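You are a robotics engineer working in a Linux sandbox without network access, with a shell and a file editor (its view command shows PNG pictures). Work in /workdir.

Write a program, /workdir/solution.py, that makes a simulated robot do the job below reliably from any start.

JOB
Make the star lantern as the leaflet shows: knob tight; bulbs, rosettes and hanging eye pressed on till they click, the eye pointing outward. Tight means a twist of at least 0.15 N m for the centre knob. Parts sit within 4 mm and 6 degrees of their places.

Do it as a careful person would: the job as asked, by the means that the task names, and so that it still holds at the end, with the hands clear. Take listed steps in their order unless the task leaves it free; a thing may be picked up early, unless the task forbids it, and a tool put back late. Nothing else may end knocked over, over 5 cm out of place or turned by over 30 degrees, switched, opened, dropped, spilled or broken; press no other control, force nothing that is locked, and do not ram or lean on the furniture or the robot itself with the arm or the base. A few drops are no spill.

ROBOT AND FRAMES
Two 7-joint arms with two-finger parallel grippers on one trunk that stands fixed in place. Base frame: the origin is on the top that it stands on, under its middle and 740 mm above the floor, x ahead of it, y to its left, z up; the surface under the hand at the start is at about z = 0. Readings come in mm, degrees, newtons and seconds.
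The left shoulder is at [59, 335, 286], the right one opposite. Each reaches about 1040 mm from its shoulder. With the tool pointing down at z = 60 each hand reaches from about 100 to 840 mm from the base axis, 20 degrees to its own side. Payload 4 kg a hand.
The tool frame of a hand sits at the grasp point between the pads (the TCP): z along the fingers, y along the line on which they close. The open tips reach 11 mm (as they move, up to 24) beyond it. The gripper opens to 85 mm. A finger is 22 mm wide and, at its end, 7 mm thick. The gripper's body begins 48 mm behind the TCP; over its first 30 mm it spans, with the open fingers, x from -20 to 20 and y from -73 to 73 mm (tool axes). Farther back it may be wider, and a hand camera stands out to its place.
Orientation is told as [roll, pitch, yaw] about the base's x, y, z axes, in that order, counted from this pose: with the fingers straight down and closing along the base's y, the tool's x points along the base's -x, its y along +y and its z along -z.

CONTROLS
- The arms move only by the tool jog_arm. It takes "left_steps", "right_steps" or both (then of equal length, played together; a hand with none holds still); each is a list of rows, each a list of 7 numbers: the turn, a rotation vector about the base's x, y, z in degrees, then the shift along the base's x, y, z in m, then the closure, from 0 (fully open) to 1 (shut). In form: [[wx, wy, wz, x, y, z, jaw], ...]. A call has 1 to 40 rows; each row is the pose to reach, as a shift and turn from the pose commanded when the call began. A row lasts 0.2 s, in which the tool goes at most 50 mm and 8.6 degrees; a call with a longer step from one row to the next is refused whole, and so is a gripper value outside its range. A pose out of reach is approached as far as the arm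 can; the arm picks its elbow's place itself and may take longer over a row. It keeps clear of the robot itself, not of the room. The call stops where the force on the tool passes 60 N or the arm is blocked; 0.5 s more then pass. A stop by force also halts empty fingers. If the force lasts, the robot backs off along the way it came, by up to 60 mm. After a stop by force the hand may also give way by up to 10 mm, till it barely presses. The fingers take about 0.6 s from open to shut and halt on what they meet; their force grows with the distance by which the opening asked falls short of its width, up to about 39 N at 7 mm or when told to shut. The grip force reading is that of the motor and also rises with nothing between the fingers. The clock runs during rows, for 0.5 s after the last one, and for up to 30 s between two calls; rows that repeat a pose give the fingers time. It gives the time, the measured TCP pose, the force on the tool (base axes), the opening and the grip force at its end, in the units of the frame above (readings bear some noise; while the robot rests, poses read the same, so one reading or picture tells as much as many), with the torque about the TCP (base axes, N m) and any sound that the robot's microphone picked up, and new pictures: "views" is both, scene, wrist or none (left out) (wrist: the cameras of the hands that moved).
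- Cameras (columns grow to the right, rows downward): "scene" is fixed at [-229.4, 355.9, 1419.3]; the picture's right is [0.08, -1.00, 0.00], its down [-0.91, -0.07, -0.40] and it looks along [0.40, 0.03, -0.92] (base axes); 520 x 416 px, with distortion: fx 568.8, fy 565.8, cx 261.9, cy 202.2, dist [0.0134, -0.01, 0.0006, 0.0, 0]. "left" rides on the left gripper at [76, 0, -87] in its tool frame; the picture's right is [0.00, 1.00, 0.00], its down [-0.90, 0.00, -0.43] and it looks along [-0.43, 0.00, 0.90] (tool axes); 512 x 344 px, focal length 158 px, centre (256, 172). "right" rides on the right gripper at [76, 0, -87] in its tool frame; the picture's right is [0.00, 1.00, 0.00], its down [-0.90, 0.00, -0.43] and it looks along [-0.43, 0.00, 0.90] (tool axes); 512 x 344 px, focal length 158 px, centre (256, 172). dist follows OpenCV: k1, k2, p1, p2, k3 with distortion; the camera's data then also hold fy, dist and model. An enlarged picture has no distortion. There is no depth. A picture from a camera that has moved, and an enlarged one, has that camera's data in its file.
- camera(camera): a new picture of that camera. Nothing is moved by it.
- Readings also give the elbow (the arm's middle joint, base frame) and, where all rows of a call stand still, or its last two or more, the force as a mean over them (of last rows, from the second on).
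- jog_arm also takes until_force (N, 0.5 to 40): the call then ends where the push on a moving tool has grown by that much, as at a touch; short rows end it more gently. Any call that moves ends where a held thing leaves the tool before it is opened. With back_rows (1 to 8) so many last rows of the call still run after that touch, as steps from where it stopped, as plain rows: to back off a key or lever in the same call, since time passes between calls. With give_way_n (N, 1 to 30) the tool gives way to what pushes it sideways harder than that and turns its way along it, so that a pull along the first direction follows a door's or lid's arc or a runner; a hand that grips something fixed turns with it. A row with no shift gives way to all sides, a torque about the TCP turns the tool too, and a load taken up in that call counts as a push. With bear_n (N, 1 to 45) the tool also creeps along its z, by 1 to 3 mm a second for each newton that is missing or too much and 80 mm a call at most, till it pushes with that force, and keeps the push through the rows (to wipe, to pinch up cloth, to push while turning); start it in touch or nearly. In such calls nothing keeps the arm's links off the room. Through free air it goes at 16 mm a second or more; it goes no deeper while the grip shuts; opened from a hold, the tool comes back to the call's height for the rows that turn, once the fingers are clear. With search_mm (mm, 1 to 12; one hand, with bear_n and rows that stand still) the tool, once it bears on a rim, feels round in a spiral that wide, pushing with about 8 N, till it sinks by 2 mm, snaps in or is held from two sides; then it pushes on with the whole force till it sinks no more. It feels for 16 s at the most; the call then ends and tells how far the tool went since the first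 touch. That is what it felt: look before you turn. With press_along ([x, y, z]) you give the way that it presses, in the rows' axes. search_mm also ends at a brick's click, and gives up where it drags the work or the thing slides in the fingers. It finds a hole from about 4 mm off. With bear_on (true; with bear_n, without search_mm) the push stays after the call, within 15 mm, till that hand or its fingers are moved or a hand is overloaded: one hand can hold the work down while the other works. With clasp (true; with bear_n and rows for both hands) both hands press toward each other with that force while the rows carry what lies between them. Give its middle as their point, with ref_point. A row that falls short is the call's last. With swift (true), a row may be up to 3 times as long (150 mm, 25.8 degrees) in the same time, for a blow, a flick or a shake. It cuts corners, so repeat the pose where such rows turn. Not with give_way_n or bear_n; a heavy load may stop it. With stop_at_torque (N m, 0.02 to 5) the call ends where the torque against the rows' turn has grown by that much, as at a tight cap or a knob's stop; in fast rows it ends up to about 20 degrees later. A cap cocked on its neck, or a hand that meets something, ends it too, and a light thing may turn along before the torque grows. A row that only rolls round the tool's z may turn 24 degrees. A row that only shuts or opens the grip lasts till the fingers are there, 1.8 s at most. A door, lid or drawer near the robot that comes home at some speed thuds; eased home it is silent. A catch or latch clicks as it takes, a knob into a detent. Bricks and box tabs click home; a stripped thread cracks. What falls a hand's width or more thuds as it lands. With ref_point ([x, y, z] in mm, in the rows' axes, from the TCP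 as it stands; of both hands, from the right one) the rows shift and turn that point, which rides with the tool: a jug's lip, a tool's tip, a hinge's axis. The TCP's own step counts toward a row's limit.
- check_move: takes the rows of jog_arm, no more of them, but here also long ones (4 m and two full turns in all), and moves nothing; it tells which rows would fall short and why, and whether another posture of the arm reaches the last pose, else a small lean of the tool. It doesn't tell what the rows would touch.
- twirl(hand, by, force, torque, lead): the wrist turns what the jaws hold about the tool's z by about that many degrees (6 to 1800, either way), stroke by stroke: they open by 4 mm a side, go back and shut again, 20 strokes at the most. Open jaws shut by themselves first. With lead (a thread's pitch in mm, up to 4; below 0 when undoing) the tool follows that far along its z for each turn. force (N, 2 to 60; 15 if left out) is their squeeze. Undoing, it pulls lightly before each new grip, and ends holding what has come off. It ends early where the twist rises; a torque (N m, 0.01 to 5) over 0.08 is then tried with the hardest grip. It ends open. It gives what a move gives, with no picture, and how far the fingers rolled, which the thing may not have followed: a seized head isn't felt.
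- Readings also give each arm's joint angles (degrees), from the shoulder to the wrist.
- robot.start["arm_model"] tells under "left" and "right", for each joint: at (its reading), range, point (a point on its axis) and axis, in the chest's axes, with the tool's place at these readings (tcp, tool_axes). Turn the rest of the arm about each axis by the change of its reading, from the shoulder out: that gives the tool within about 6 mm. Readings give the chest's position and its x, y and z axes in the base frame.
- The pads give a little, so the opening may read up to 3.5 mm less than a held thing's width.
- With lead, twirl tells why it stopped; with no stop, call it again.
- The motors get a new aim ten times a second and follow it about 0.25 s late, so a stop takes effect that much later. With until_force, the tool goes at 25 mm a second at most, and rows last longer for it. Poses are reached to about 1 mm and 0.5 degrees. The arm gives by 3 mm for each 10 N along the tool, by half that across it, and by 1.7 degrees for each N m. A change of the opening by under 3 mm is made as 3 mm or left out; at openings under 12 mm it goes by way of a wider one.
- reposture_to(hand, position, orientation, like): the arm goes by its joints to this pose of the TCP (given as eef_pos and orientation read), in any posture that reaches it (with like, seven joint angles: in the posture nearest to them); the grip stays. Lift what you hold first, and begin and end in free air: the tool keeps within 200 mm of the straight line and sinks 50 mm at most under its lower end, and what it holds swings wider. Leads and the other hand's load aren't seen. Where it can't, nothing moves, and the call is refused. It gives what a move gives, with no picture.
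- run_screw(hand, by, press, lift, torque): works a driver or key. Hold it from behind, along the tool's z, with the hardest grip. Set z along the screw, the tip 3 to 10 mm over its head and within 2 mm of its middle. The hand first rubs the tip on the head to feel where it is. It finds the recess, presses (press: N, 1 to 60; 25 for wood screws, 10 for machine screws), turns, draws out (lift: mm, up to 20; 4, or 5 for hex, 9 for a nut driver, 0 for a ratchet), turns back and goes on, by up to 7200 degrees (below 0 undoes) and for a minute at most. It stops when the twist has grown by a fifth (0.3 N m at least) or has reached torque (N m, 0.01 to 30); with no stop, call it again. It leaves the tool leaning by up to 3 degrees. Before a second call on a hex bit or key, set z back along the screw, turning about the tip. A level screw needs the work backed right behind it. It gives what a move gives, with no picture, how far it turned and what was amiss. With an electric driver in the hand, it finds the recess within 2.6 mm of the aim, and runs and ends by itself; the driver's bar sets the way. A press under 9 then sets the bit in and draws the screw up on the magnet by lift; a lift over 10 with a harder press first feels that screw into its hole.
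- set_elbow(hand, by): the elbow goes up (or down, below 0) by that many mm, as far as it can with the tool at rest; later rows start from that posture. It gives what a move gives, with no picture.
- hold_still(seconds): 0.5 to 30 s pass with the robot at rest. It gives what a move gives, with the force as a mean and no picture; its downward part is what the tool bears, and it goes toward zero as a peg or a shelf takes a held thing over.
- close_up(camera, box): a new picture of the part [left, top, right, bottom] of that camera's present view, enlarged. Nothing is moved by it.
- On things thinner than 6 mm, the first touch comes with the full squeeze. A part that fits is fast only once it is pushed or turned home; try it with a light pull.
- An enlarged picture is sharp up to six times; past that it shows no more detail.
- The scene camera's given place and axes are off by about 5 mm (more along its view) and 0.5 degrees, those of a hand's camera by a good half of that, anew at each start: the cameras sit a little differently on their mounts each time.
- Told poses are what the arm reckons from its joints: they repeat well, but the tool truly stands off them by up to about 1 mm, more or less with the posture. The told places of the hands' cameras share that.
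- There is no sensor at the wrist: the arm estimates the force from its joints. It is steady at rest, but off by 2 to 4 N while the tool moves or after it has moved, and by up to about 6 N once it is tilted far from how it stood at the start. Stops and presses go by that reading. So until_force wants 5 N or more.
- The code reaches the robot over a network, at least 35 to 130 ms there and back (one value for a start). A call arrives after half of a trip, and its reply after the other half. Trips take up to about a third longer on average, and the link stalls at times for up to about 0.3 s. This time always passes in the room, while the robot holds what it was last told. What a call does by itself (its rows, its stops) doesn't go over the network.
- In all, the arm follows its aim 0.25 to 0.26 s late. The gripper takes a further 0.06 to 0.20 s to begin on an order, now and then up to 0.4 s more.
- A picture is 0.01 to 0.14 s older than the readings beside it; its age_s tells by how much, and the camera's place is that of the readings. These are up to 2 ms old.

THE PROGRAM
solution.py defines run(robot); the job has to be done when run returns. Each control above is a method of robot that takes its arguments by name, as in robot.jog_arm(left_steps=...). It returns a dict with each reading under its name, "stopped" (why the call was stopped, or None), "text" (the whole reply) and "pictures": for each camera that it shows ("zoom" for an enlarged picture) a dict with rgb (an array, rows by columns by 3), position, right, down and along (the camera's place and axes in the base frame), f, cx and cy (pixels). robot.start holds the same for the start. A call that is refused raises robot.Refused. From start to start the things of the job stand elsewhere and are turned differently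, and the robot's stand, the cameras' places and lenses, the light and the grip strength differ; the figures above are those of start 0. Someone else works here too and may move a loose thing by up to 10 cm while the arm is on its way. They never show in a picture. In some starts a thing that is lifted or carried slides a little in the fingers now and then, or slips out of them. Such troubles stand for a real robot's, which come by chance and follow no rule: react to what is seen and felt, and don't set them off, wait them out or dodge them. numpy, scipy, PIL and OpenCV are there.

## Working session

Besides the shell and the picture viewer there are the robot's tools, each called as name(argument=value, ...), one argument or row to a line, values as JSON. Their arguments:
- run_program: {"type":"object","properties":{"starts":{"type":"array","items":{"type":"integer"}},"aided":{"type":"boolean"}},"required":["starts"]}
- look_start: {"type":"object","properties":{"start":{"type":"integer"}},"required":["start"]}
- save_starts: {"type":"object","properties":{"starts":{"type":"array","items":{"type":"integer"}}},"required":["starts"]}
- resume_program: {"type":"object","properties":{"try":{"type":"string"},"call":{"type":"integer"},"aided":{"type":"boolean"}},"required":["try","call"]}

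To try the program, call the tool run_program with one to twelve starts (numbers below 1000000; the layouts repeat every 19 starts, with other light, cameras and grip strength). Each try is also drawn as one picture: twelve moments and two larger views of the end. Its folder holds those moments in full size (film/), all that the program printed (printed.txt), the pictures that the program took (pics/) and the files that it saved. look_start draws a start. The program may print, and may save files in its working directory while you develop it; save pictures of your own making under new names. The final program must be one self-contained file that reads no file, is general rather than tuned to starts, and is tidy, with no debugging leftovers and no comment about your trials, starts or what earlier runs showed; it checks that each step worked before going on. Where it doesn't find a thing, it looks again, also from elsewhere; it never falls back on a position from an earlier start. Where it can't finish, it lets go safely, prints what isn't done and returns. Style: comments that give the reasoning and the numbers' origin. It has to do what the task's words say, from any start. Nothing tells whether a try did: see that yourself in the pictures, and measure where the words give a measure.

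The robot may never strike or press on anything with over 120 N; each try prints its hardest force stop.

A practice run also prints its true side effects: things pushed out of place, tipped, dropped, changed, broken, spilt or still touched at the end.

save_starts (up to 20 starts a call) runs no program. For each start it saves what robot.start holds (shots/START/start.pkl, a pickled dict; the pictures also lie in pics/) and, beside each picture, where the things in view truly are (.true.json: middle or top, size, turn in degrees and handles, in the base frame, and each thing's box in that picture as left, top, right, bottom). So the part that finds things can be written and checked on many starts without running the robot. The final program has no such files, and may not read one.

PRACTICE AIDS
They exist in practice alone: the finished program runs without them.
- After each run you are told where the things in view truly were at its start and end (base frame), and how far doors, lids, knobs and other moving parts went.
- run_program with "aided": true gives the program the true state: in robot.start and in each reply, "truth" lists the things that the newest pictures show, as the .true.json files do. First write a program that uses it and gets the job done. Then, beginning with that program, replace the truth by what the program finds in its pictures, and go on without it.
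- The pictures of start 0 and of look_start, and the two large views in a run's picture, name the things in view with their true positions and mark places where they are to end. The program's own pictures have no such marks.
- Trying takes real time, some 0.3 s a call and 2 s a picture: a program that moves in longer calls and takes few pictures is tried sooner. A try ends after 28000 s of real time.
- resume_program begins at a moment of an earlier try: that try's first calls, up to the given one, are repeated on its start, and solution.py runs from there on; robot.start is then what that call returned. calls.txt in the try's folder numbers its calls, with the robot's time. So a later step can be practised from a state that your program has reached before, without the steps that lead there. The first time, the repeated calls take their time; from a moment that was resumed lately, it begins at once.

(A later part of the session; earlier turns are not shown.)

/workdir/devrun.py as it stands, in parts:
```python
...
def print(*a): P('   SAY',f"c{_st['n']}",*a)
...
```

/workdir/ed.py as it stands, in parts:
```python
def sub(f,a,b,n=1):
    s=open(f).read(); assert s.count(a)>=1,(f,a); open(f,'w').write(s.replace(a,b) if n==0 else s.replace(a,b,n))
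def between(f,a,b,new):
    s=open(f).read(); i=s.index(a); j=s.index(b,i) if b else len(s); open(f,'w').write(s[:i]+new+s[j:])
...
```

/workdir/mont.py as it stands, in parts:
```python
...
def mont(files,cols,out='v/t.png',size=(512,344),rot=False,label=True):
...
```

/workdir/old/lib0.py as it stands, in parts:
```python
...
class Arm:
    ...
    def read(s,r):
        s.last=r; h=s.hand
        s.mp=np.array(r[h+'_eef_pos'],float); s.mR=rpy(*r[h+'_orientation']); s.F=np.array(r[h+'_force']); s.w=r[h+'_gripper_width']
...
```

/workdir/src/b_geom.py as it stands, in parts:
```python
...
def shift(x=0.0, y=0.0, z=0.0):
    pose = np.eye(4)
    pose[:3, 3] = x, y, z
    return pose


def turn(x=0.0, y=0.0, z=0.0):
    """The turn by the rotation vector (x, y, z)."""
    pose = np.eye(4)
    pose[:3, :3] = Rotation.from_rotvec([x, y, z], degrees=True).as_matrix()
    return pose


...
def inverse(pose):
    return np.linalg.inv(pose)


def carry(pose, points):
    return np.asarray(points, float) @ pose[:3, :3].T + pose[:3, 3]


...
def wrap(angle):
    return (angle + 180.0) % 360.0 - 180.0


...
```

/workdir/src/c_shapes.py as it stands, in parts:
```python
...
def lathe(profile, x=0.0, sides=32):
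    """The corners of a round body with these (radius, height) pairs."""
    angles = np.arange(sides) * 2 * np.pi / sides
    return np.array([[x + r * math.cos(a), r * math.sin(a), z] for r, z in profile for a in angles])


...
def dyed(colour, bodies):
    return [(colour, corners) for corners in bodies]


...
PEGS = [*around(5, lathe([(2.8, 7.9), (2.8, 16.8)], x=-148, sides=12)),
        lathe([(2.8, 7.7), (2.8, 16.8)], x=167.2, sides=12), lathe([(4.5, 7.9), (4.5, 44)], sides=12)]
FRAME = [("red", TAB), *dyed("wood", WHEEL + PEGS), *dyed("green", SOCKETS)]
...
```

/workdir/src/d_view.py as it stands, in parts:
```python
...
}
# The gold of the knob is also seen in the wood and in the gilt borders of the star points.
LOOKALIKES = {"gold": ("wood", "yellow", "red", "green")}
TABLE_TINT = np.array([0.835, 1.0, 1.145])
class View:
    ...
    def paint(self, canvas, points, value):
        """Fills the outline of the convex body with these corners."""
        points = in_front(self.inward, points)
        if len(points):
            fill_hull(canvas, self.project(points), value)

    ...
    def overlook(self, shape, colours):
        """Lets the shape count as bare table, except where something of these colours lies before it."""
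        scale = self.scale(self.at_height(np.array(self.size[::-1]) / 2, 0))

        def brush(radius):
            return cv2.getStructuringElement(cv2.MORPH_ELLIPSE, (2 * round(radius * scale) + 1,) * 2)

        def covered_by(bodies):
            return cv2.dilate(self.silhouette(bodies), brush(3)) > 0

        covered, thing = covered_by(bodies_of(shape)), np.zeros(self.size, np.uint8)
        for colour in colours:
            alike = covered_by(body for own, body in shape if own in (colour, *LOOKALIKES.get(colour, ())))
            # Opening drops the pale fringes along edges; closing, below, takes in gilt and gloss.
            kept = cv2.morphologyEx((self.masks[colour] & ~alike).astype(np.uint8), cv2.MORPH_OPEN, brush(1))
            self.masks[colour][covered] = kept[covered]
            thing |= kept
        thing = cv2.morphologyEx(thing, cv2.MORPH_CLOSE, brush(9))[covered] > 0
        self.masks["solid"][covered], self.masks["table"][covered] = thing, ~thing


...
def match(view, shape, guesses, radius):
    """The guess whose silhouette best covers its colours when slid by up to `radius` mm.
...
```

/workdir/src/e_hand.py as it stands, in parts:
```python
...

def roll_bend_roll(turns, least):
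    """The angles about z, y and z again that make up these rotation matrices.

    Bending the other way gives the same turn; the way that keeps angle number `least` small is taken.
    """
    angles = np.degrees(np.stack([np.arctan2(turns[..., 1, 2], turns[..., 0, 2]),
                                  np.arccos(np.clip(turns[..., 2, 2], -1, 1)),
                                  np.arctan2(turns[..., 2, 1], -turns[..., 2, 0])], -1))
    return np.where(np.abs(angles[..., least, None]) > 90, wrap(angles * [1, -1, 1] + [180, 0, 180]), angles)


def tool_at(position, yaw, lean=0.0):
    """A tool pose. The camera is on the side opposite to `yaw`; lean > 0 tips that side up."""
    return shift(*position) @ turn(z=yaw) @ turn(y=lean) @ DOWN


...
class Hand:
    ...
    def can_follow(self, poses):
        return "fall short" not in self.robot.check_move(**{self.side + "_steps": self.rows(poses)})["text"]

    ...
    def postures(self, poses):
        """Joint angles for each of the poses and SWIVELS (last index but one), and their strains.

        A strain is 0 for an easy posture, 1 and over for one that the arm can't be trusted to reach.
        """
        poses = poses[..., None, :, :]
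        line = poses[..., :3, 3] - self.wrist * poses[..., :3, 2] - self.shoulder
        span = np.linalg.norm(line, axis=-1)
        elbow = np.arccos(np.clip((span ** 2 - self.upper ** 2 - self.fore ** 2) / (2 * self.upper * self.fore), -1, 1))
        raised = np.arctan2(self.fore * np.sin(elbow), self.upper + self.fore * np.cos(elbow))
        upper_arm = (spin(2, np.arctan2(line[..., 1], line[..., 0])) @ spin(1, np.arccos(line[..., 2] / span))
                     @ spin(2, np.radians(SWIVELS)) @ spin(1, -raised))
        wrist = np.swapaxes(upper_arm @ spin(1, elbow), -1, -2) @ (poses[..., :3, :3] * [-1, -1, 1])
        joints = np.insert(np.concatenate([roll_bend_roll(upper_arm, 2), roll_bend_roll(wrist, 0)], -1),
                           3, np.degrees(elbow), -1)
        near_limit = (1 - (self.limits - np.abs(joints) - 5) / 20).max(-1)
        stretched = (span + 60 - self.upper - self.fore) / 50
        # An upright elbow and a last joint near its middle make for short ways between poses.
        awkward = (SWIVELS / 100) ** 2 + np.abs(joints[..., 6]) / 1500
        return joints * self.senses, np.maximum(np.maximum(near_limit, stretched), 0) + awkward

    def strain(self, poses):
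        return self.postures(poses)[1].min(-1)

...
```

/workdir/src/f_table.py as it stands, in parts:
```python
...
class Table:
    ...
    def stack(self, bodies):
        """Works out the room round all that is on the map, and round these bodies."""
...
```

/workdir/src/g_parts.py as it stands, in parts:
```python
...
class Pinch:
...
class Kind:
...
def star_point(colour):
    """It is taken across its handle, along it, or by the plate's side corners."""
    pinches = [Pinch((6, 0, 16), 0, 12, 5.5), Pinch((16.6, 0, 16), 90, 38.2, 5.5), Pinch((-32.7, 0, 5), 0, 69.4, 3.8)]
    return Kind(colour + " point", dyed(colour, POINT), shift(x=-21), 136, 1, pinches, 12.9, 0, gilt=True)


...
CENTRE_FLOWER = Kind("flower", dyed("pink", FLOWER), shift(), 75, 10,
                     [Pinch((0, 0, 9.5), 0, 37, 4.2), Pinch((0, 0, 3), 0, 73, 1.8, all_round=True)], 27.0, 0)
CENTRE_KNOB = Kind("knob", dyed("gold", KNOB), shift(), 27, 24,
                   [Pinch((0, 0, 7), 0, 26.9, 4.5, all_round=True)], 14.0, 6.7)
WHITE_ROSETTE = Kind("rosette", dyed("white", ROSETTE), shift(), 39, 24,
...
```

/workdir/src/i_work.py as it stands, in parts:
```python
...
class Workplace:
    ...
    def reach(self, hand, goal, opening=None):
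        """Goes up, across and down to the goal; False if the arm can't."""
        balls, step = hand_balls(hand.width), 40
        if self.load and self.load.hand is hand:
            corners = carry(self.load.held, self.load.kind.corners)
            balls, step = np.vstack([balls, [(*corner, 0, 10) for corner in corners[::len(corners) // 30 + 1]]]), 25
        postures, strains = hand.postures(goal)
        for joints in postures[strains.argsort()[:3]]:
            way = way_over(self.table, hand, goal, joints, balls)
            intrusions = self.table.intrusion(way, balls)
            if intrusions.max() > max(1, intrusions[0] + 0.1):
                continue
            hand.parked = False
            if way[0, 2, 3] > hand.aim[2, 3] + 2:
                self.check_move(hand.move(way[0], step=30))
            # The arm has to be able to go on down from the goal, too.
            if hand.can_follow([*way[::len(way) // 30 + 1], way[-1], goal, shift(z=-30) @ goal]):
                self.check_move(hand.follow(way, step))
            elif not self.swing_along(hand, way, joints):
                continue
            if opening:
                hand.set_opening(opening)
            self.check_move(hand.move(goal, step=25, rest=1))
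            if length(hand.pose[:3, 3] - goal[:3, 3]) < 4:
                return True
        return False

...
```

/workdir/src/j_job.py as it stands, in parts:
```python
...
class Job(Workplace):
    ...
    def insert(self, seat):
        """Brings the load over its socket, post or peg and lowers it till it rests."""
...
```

```bash
cd /workdir
./p <<'E'
ims=[]
for n in (719,724,730,735,742,746):
    v,p=pv('019_start18',n)
    logs=np.log(v.rgb+4); u=logs[...,0]-logs[...,1]; w=logs[...,2]-logs[...,1]; s=np.hypot(u,w)
    ims+=[raw(v),cv2.applyColorMap(np.clip(s*80,0,255).astype(np.uint8),cv2.COLORMAP_JET)]
mont(ims,4,size=(320,215))
E
```

```text
(no output)
```

View /workdir/v/t.png

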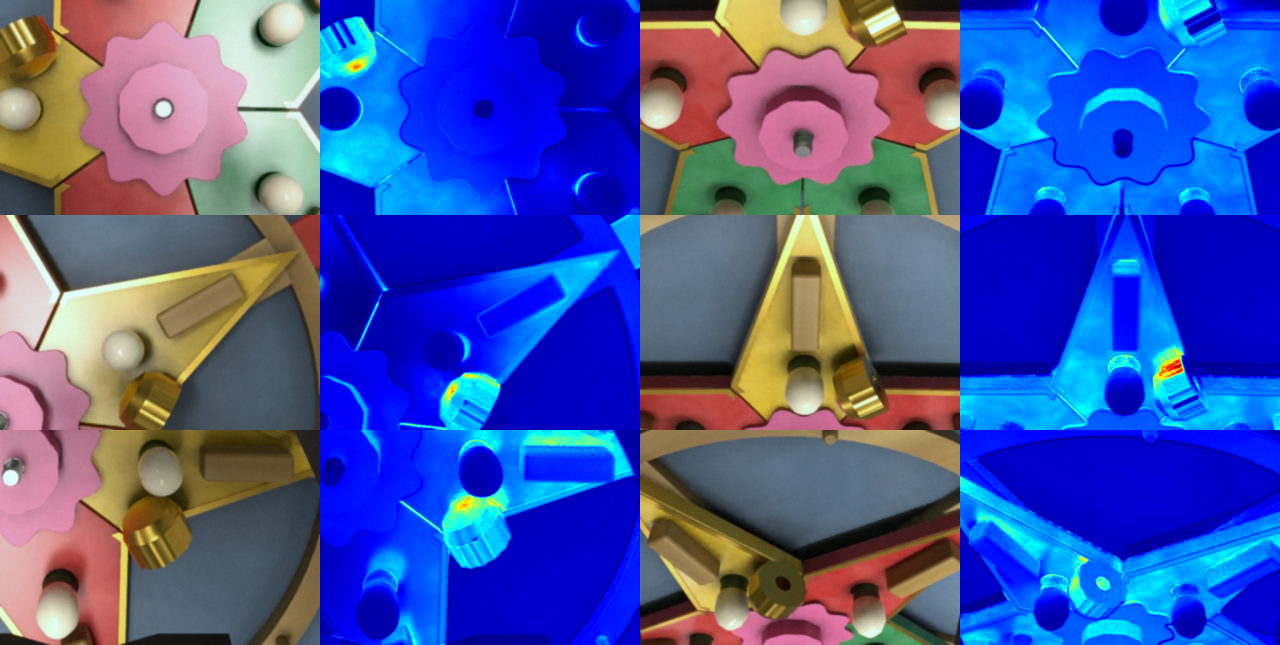

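```bash
cd /workdir && cp -r src old/src_v3 && cat ed.py && cat src/b_geom.py | sed -n 5,72p | grep -A3 "^def \(carry\|inverse\|levelled\|dot\)"
```

```text
def sub(f,a,b,n=1):
    s=open(f).read(); assert s.count(a)>=1,(f,a); open(f,'w').write(s.replace(a,b) if n==0 else s.replace(a,b,n))
def between(f,a,b,new):
    s=open(f).read(); i=s.index(a); j=s.index(b,i) if b else len(s); open(f,'w').write(s[:i]+new+s[j:])
import glob
A,B,C,D,E,F,G,H,I,J=sorted(glob.glob('/workdir/src/[a-j]*.py')); R='/workdir/devrun.py'
def inverse(pose):
    return np.linalg.inv(pose)


def carry(pose, points):
    return np.asarray(points, float) @ pose[:3, :3].T + pose[:3, 3]


--
def levelled(pose, z=0.0):
    return flat_pose(*pose[:2, 3], heading(pose), z)


--
def dot(a, b):
    return (a * b).sum(-1)
```

```bash
cd /workdir && python3 - <<'E'
from ed import *
sub(C,"lathe([(4.5, 7.9), (4.5, 44)], sides=12)]","lathe([(4, 7.9), (4, 37.7), (3, 39.7)], sides=12)]")
sub(G,"all_round=True)], 27.0, 0)","all_round=True)], 23.0, 0)")
sub(G,"""CENTRE_KNOB = Kind("knob", dyed("gold", KNOB), shift(), 27, 24,
                   [Pinch((0, 0, 7), 0, 26.9, 4.5, all_round=True)], 14.0, 6.7)""",
"""# The knob is set on with an upright tool, which can turn it straight away.
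CENTRE_KNOB = Kind("knob", dyed("gold", KNOB), shift(), 27, 24,
                   [Pinch((0, 0, 7), 0, 26.9, 4.5, all_round=True)], 10.0, 7.2, lean=1)""")
sub(G,"""    pinches = [Pinch((6, 0, 16), 0, 12, 5.5), Pinch((16.6, 0, 16), 90, 38.2, 5.5), Pinch((-32.7, 0, 5), 0, 69.4, 3.8)]
""","""    pinches = [Pinch((6, 0, 16), 0, 12, 5.5), Pinch((16.6, 0, 16), 90, 38.2, 5.5),
               Pinch((-32.7, 0, 5), 0, 69.4, 3.8, all_round=True)]
""")
# wrist always bent the same way
between(E,"def roll_bend_roll","def tool_at",'''def roll_bend_roll(turns):
    """The angles about z, y and z again that make up these rotation matrices."""
    return np.degrees(np.stack([np.arctan2(turns[..., 1, 2], turns[..., 0, 2]),
                                np.arccos(np.clip(turns[..., 2, 2], -1, 1)),
                                np.arctan2(turns[..., 2, 1], -turns[..., 2, 0])], -1))


''')
between(E,"        joints = np.insert(np.concatenate([roll_bend_roll(upper_arm","    def strain",'''        shoulder, wrist = roll_bend_roll(upper_arm), roll_bend_roll(wrist)
        # Bending the other way gives the same turn; the upper arm does so rather than roll over.
        shoulder = np.where(np.abs(shoulder[..., 2:]) > 90, wrap(shoulder * [1, -1, 1] + [180, 0, 180]), shoulder)
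        joints = np.insert(np.concatenate([shoulder, wrist], -1), 3, np.degrees(elbow), -1)
        near_limit = (1 - (self.limits - np.abs(joints) - 5) / 20).max(-1)
        stretched = (span + 60 - self.upper - self.fore) / 50
        # Rather than straighten its wrist or bend it outward, the arm swings its elbow down, which
        # might then strike something.
        wrist_out = np.maximum(1 - wrist[..., 1] / 25, (np.abs(wrist[..., 0]) - 75) / 40)
        # An upright elbow and a last joint near its middle make for short ways between poses.
        awkward = (SWIVELS / 100) ** 2 + np.abs(joints[..., 6]) / 1500
        return joints * self.senses, np.max([near_limit, stretched, wrist_out], 0).clip(0) + awkward

''')
sub(I,"""            # The arm has to be able to go on down from the goal, too.
            if hand.can_follow([*way[::len(way) // 30 + 1], way[-1], goal, shift(z=-30) @ goal]):""",
"""            # An arm that can't go on down from the goal, or roll there, has been wound against its stops.
            spare = [shift(z=-30) @ goal @ turn(z=roll) for roll in (0, 50, -50)]
            if hand.can_follow([*way[::len(way) // 30 + 1], way[-1], goal, *spare]):""")
# lookalikes
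sub(D,'''# The gold of the knob is also seen in the wood and in the gilt borders of the star points.
LOOKALIKES = {"gold": ("wood", "yellow", "red", "green")}''','''# The gold of the knob is also seen in the wood and in the yellow point.
LOOKALIKES = {"gold": ("wood", "yellow")}''')
between(D,"        def covered_by(bodies):","        thing = cv2.morphologyEx(thing",'''        def covered_by(wanted):
            canvas = np.zeros(self.size, np.uint8)
            for own, corners in shape:
                self.paint(canvas, corners, int(wanted(own)))
            return cv2.dilate(canvas, brush(3)) > 0

        covered, thing = covered_by(bool), np.zeros(self.size, np.uint8)
        for colour in colours:
            alike = covered_by((colour, *LOOKALIKES.get(colour, ())).__contains__)
            # Opening drops pale fringes along edges or, from the gold, the points' borders and handles.
            kept = cv2.morphologyEx((self.masks[colour] & ~alike).astype(np.uint8), cv2.MORPH_OPEN,
                                    brush(6.5 if colour == "gold" else 1))
            self.masks[colour][covered] = kept[covered]
            thing |= kept
        # Closing takes in gilt and gloss.
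''')
E
./p <<'E'
import glob
def frame_in_sight(tools, camera, frame):
    rim = carry(frame, lathe([(148, 8)]))
    inward = inverse(tools @ camera)
    x, y, z = np.moveaxis(inward[..., :3, :3] @ rim.T + inward[..., :3, 3:], -2, 0)
    return ((np.abs(x) < 1.6 * z) & (y > -z) & (y < 0.45 * np.abs(x))).mean(-1)
import re
for s in (13,16,10,2):
    L=open(f'runs/019_start{s}/log.txt').read().split('\n'); out=[]
    for i,l in enumerate(L):
        m=re.match(r'   p(\d+) fit_frame (\w+) ([\d.]+)',l)
        if not m: continue
        v,p=pv(f'019_start{s}',m[1])
        if not p['load'] or v.eye[2,3]>250: continue
        nxt=[x for x in L[i:i+8] if 'search' in x]
        out.append(f"{p['load'][0].name[:3]}:{frame_in_sight(v.eye,np.eye(4),p['frame']):.2f}"+('S' if nxt else '')+('' if m[2]=='True' else 'F'))
    print(s,' '.join(out))
E
grep -h search_mm runs/019_start*/log.txt | cut -c1-90 | wc -l
```

```text
13 yel:0.44 red:0.56 red:0.47 gre:0.44 gre:0.41S bul:0.44 bul:0.44 bul:1.00 bul:0.66 bul:0.44 flo:0.50 kno:0.50 ros:0.44S ros:0.34S ros:0.47S ros:0.41S ros:0.31S eye:0.00F eye:0.00F eye:0.00F eye:0.34
16 yel:0.41 red:0.41 red:0.41 gre:0.41 gre:0.41S bul:0.47 bul:0.47 bul:0.47 bul:0.44 bul:0.47S flo:0.50S kno:0.56 ros:0.12 ros:0.44 ros:0.38S ros:0.38 ros:0.25 eye:0.00F eye:0.00F eye:0.00F eye:0.38
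10 yel:0.47 red:0.56S red:0.47S gre:0.41 gre:0.56S bul:0.38 bul:0.72 bul:0.44S bul:0.47 bul:0.47 flo:0.53 kno:0.56 ros:0.22 ros:0.34 ros:0.38S ros:0.41 ros:0.28 eye:0.41
2 yel:0.44 red:0.47S red:0.69 gre:0.47 gre:0.56S bul:0.47 bul:1.00 bul:0.47 bul:1.00 bul:0.47 flo:0.50S kno:0.59 ros:0.38 ros:0.44 ros:0.47S ros:0.41 ros:0.41 eye:0.34
54
```

```bash
cd /workdir && python3 - <<'E'
import re,glob,numpy as np
for f in sorted(glob.glob('runs/019_start*/log.txt')):
    kind='';out=[];h=0
    for l in open(f):
        if l.startswith('=='): kind=l.split()[2][:3]
        m=re.search(r"until_force': 6\} \[([^\]]*)\]",l)
        if m: h=float(m[1].split()[2])
        m=re.search(r"first touch: \[([^\]]*)\]",l)
        if m:
            d=np.array([float(x) for x in m[1].split(',')]); out.append(f"{kind}@{h:.0f}:{np.hypot(*d[:2]):.1f}/{-d[2]:.0f}")
    t=open(f).read()
    print(f[14:16],t.count('heard: snap'),' '.join(out))
E
```

```text
0/ 11 flo@14:10.6/1 ros@6:1.7/7
1/ 11 yel@13:1.1/13 bul@14:9.1/2 ros@9:2.5/8
10 11 red@12:3.6/13 red@9:2.4/9 gre@13:3.8/13 bul@14:4.0/12 ros@9:3.0/8
11 10 gre@15:1.0/14 bul@11:11.6/1 bul@15:3.0/12 flo@13:1.7/13 ros@9:2.4/8 ros@10:2.3/8 ros@9:4.3/8
13 11 gre@13:3.1/14 ros@9:2.7/8 ros@10:3.3/10 ros@9:5.7/9 ros@7:2.8/8 ros@8:3.0/8
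15 11 flo@13:4.0/3 kno@10:9.1/4 ros@9:2.6/8 ros@9:1.8/8 ros@8:3.4/8
16 11 gre@13:2.9/13 bul@13:6.2/13 flo@13:1.7/13 ros@9:3.2/8
17 11 gre@13:1.4/13 flo@13:7.3/3 ros@6:3.3/8 ros@8:3.3/8 ros@9:2.2/8 ros@9:3.0/8 eye@10:7.7/0
18 5 yel@12:2.2/13
2/ 11 red@12:2.8/13 gre@12:4.8/12 flo@13:1.2/13 ros@9:2.6/8
4/ 3 gre@5:9.4/4 gre@14:1.9/14 bul@12:9.0/0
5/ 11 gre@15:3.3/11 gre@15:10.5/1 gre@4:9.0/2 gre@13:4.7/12 bul@14:3.2/12 flo@14:0.4/13 ros@8:0.1/8
```

```bash
cd /workdir && wc -l src/* && cat src/a_head* src/b_geom* src/c_shapes*
```

```text
   24 src/a_head.py
   72 src/b_geom.py
   97 src/c_shapes.py
  323 src/d_view.py
  205 src/e_hand.py
  118 src/f_table.py
  172 src/g_parts.py
  137 src/h_plan.py
  316 src/i_work.py
  270 src/j_job.py
 1734 total
"""Builds the star lantern.

The leaflet's order: the yellow point on the spoke with the red tab, the red points beside it, the
green points, five bulbs, the flower, the knob, five rosettes, the hanging eye.

The hand cameras map the table. Each part is then looked at from close by, taken with a grip that
the arm can also hold at the part's seat, measured in the fingers, and set in by feel. What is
moved, slides or falls on the way is sought anew and tried again.
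"""
import itertools
import math
from dataclasses import dataclass
from functools import cached_property

import cv2
import numpy as np
from scipy import ndimage
from scipy.spatial.transform import Rotation


class Setback(Exception):
    """A step didn't work and has to be tried again."""


# ---------------------------------------------------------------------------------------------
# Poses: 4 x 4 matrices, millimetres and degrees.
# ---------------------------------------------------------------------------------------------

def shift(x=0.0, y=0.0, z=0.0):
    pose = np.eye(4)
    pose[:3, 3] = x, y, z
    return pose


def turn(x=0.0, y=0.0, z=0.0):
    """The turn by the rotation vector (x, y, z)."""
    pose = np.eye(4)
    pose[:3, :3] = Rotation.from_rotvec([x, y, z], degrees=True).as_matrix()
    return pose


def nudge(six):
    """A shift (first three numbers) and a turn (last three) in one."""
    return shift(*six[:3]) @ turn(*six[3:6])


def inverse(pose):
    return np.linalg.inv(pose)


def carry(pose, points):
    return np.asarray(points, float) @ pose[:3, :3].T + pose[:3, 3]


def flat_pose(x, y, yaw=0.0, z=0.0):
    return shift(x, y, z) @ turn(z=yaw)


def heading(pose, axis=0):
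    """Where an axis of the pose points, seen from above."""
    return math.degrees(math.atan2(pose[1, axis], pose[0, axis]))


def levelled(pose, z=0.0):
    return flat_pose(*pose[:2, 3], heading(pose), z)


def at_height(pose, z):
    return shift(z=z - pose[2, 3]) @ pose


def rotation_vector(pose):
    return Rotation.from_matrix(pose[:3, :3]).as_rotvec(degrees=True)


def wrap(angle):
    return (angle + 180.0) % 360.0 - 180.0


def length(vector):
    return float(np.linalg.norm(vector))


def dot(a, b):
    return (a * b).sum(-1)


def unit(vectors):
    return vectors / np.maximum(np.linalg.norm(vectors, axis=-1, keepdims=True), 1e-9)


def apart(a, b):
    """The level distance between two poses."""
    return length(a[:2, 3] - b[:2, 3])


# ---------------------------------------------------------------------------------------------
# Shapes: lists of (colour, corners) of convex bodies, those in front last. The sizes are measured
# from enlarged pictures of the parts. Colour None only hides; "solid" is whatever isn't table.
# ---------------------------------------------------------------------------------------------

def lathe(profile, x=0.0, sides=32):
    """The corners of a round body with these (radius, height) pairs."""
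    angles = np.arange(sides) * 2 * np.pi / sides
    return np.array([[x + r * math.cos(a), r * math.sin(a), z] for r, z in profile for a in angles])


def prism(corners, low, high):
    return np.array([[x, y, z] for x, y in corners for z in (low, high)], float)


def block(x0, x1, y0, y1, low, high):
    return prism([(x0, y0), (x1, y0), (x1, y1), (x0, y1)], low, high)


def hoop(inner, outer, high, pieces, x=0.0):
    """A flat ring as convex pieces."""
    angles = np.linspace(0, 2 * np.pi, pieces + 1)
    return [prism([(x + r * math.cos(a), r * math.sin(a)) for r in (inner, outer) for a in pair], 0, high)
            for pair in zip(angles, angles[1:])]


def around(count, corners):
    return [carry(turn(z=360 * k / count), corners) for k in range(count)]


def dyed(colour, bodies):
    return [(colour, corners) for corners in bodies]


def moved(pose, shape):
    return [(colour, carry(pose, corners)) for colour, corners in shape]


def bodies_of(shape):
    return [corners for _, corners in shape]


# The frame: origin under its post, the red tab along x.
TAB = block(147, 177.4, -11.9, 11.9, 0, 7.7)
WHEEL = [*hoop(141.9, 154.2, 7.9, 60), lathe([(42.6, 0), (42.6, 7.9)], sides=48),
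         *around(5, block(30, 145, -11.8, 11.8, 0, 7.9))]
SOCKETS = around(5, lathe([(6.8, 7.9), (6.8, 20.1), (6.1, 20.8)], x=60.8))
PEGS = [*around(5, lathe([(2.8, 7.9), (2.8, 16.8)], x=-148, sides=12)),
        lathe([(2.8, 7.7), (2.8, 16.8)], x=167.2, sides=12), lathe([(4, 7.9), (4, 37.7), (3, 39.7)], sides=12)]
FRAME = [("red", TAB), *dyed("wood", WHEEL + PEGS), *dyed("green", SOCKETS)]
# A star point: origin under its large hole, tip along x; a plate and the handle on it.
POINT = [prism([(-46.5, -9.3), (-46.5, 9.3), (-11.7, 34.7), (-11.7, -34.7), (88.8, 0)], 0, 8.8),
         block(18.5, 56.7, -6, 6, 8.8, 21)]
# A bulb, upright: origin at the underside of the collar between stem and glass.
STEM = [lathe([(3.0, -13), (3.85, -11.8), (3.85, 0)]), lathe([(7.1, 0), (7.1, 4.7)])]
GLASS = [lathe([(8.0, 4.7), (8.45, 10.4), (8.4, 14.4), (6.8, 18.4), (4.3, 21.4), (1.7, 23.2)])]
# The flower: a petal along x.
FLOWER = [lathe([(32, 0), (32, 4)], sides=40),
          *around(10, prism([(30, -9.4), (30, 9.4), (36.7, 2.8), (37.5, 0), (36.7, -2.8)], 0, 4)),
          lathe([(18.5, 4), (18.5, 13.3)])]
KNOB = [lathe([(13.47, 0), (13.47, 11), (11.15, 15.9), (7.1, 18.25), (2, 19)])]
ROSETTE = [lathe([(18.25, 0), (19.2, 11.9), (16.3, 16.6), (10.75, 21.1), (2, 22)])]
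# The hanging eye: origin under its boss, the ring along x.
EYE = [*hoop(9.0, 13.1, 6.1, 24, x=20.2), lathe([(9.05, 0), (9.05, 14.2)])]


def tip_reach(width):
    """How far the finger tips stand beyond the TCP: they swing on links of 57 mm."""
    return math.sqrt(57.15 ** 2 - (min(width, 86) / 2 - 5.5) ** 2) - 32.7


def finger_bodies(width):
    """What the gripper hides from its own camera, in the tool's frame, with a small margin."""
    tip, inner = tip_reach(width), width / 2 - 1.0
    pad = block(-12, 12, inner, inner + 10, tip - 40, tip + 1)
    back = block(-9, 9, inner + 5, inner + 17, tip - 45, tip - 6)
    links = np.vstack([block(-15, 15, inner, inner + 30, tip - 50, tip - 36), block(-20, 20, 4, 75, -70, -55)])
    palm = block(-20, 30, -45, 45, -85, -62)
    return [body * [1, side, 1] for body in (pad, back, links) for side in (1, -1)] + [palm]


def hand_balls(width):
    """Balls that enclose fingers, gripper, camera and wrist, in the tool's frame.

    Each is x, y, z, radius and the gap wished for round it: small at the finger tips, whose
    place and neighbours are known well.
    """
    tip, half = tip_reach(width), width / 2
    finger = [(x, half + 3.5, tip - 3.5, 3.5, 3) for x in (-7.5, 0, 7.5)]
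    finger += [(x, half + 7, tip - 14, 8, 4) for x in (-4, 4)]
    finger += [(0, half + 10, tip - 33, 17, 6), (0, 0.3 * half + 36, -40, 23, 10), (0, 0.15 * half + 42, -66, 24, 12)]
    body = [(0, 0, -82, 40), (0, 0, -115, 42), (-42, 0, -105, 23), (81, 0, -98, 22), (48, 0, -125, 20),
            (52, 30, -160, 26), (52, -30, -160, 26), *[(0, 0, z, 48) for z in range(-160, -311, -50)]]
    return np.array([(x, side * y, *rest) for x, y, *rest in finger for side in (1, -1)]
                    + [(*ball, 12) for ball in body], float)
```

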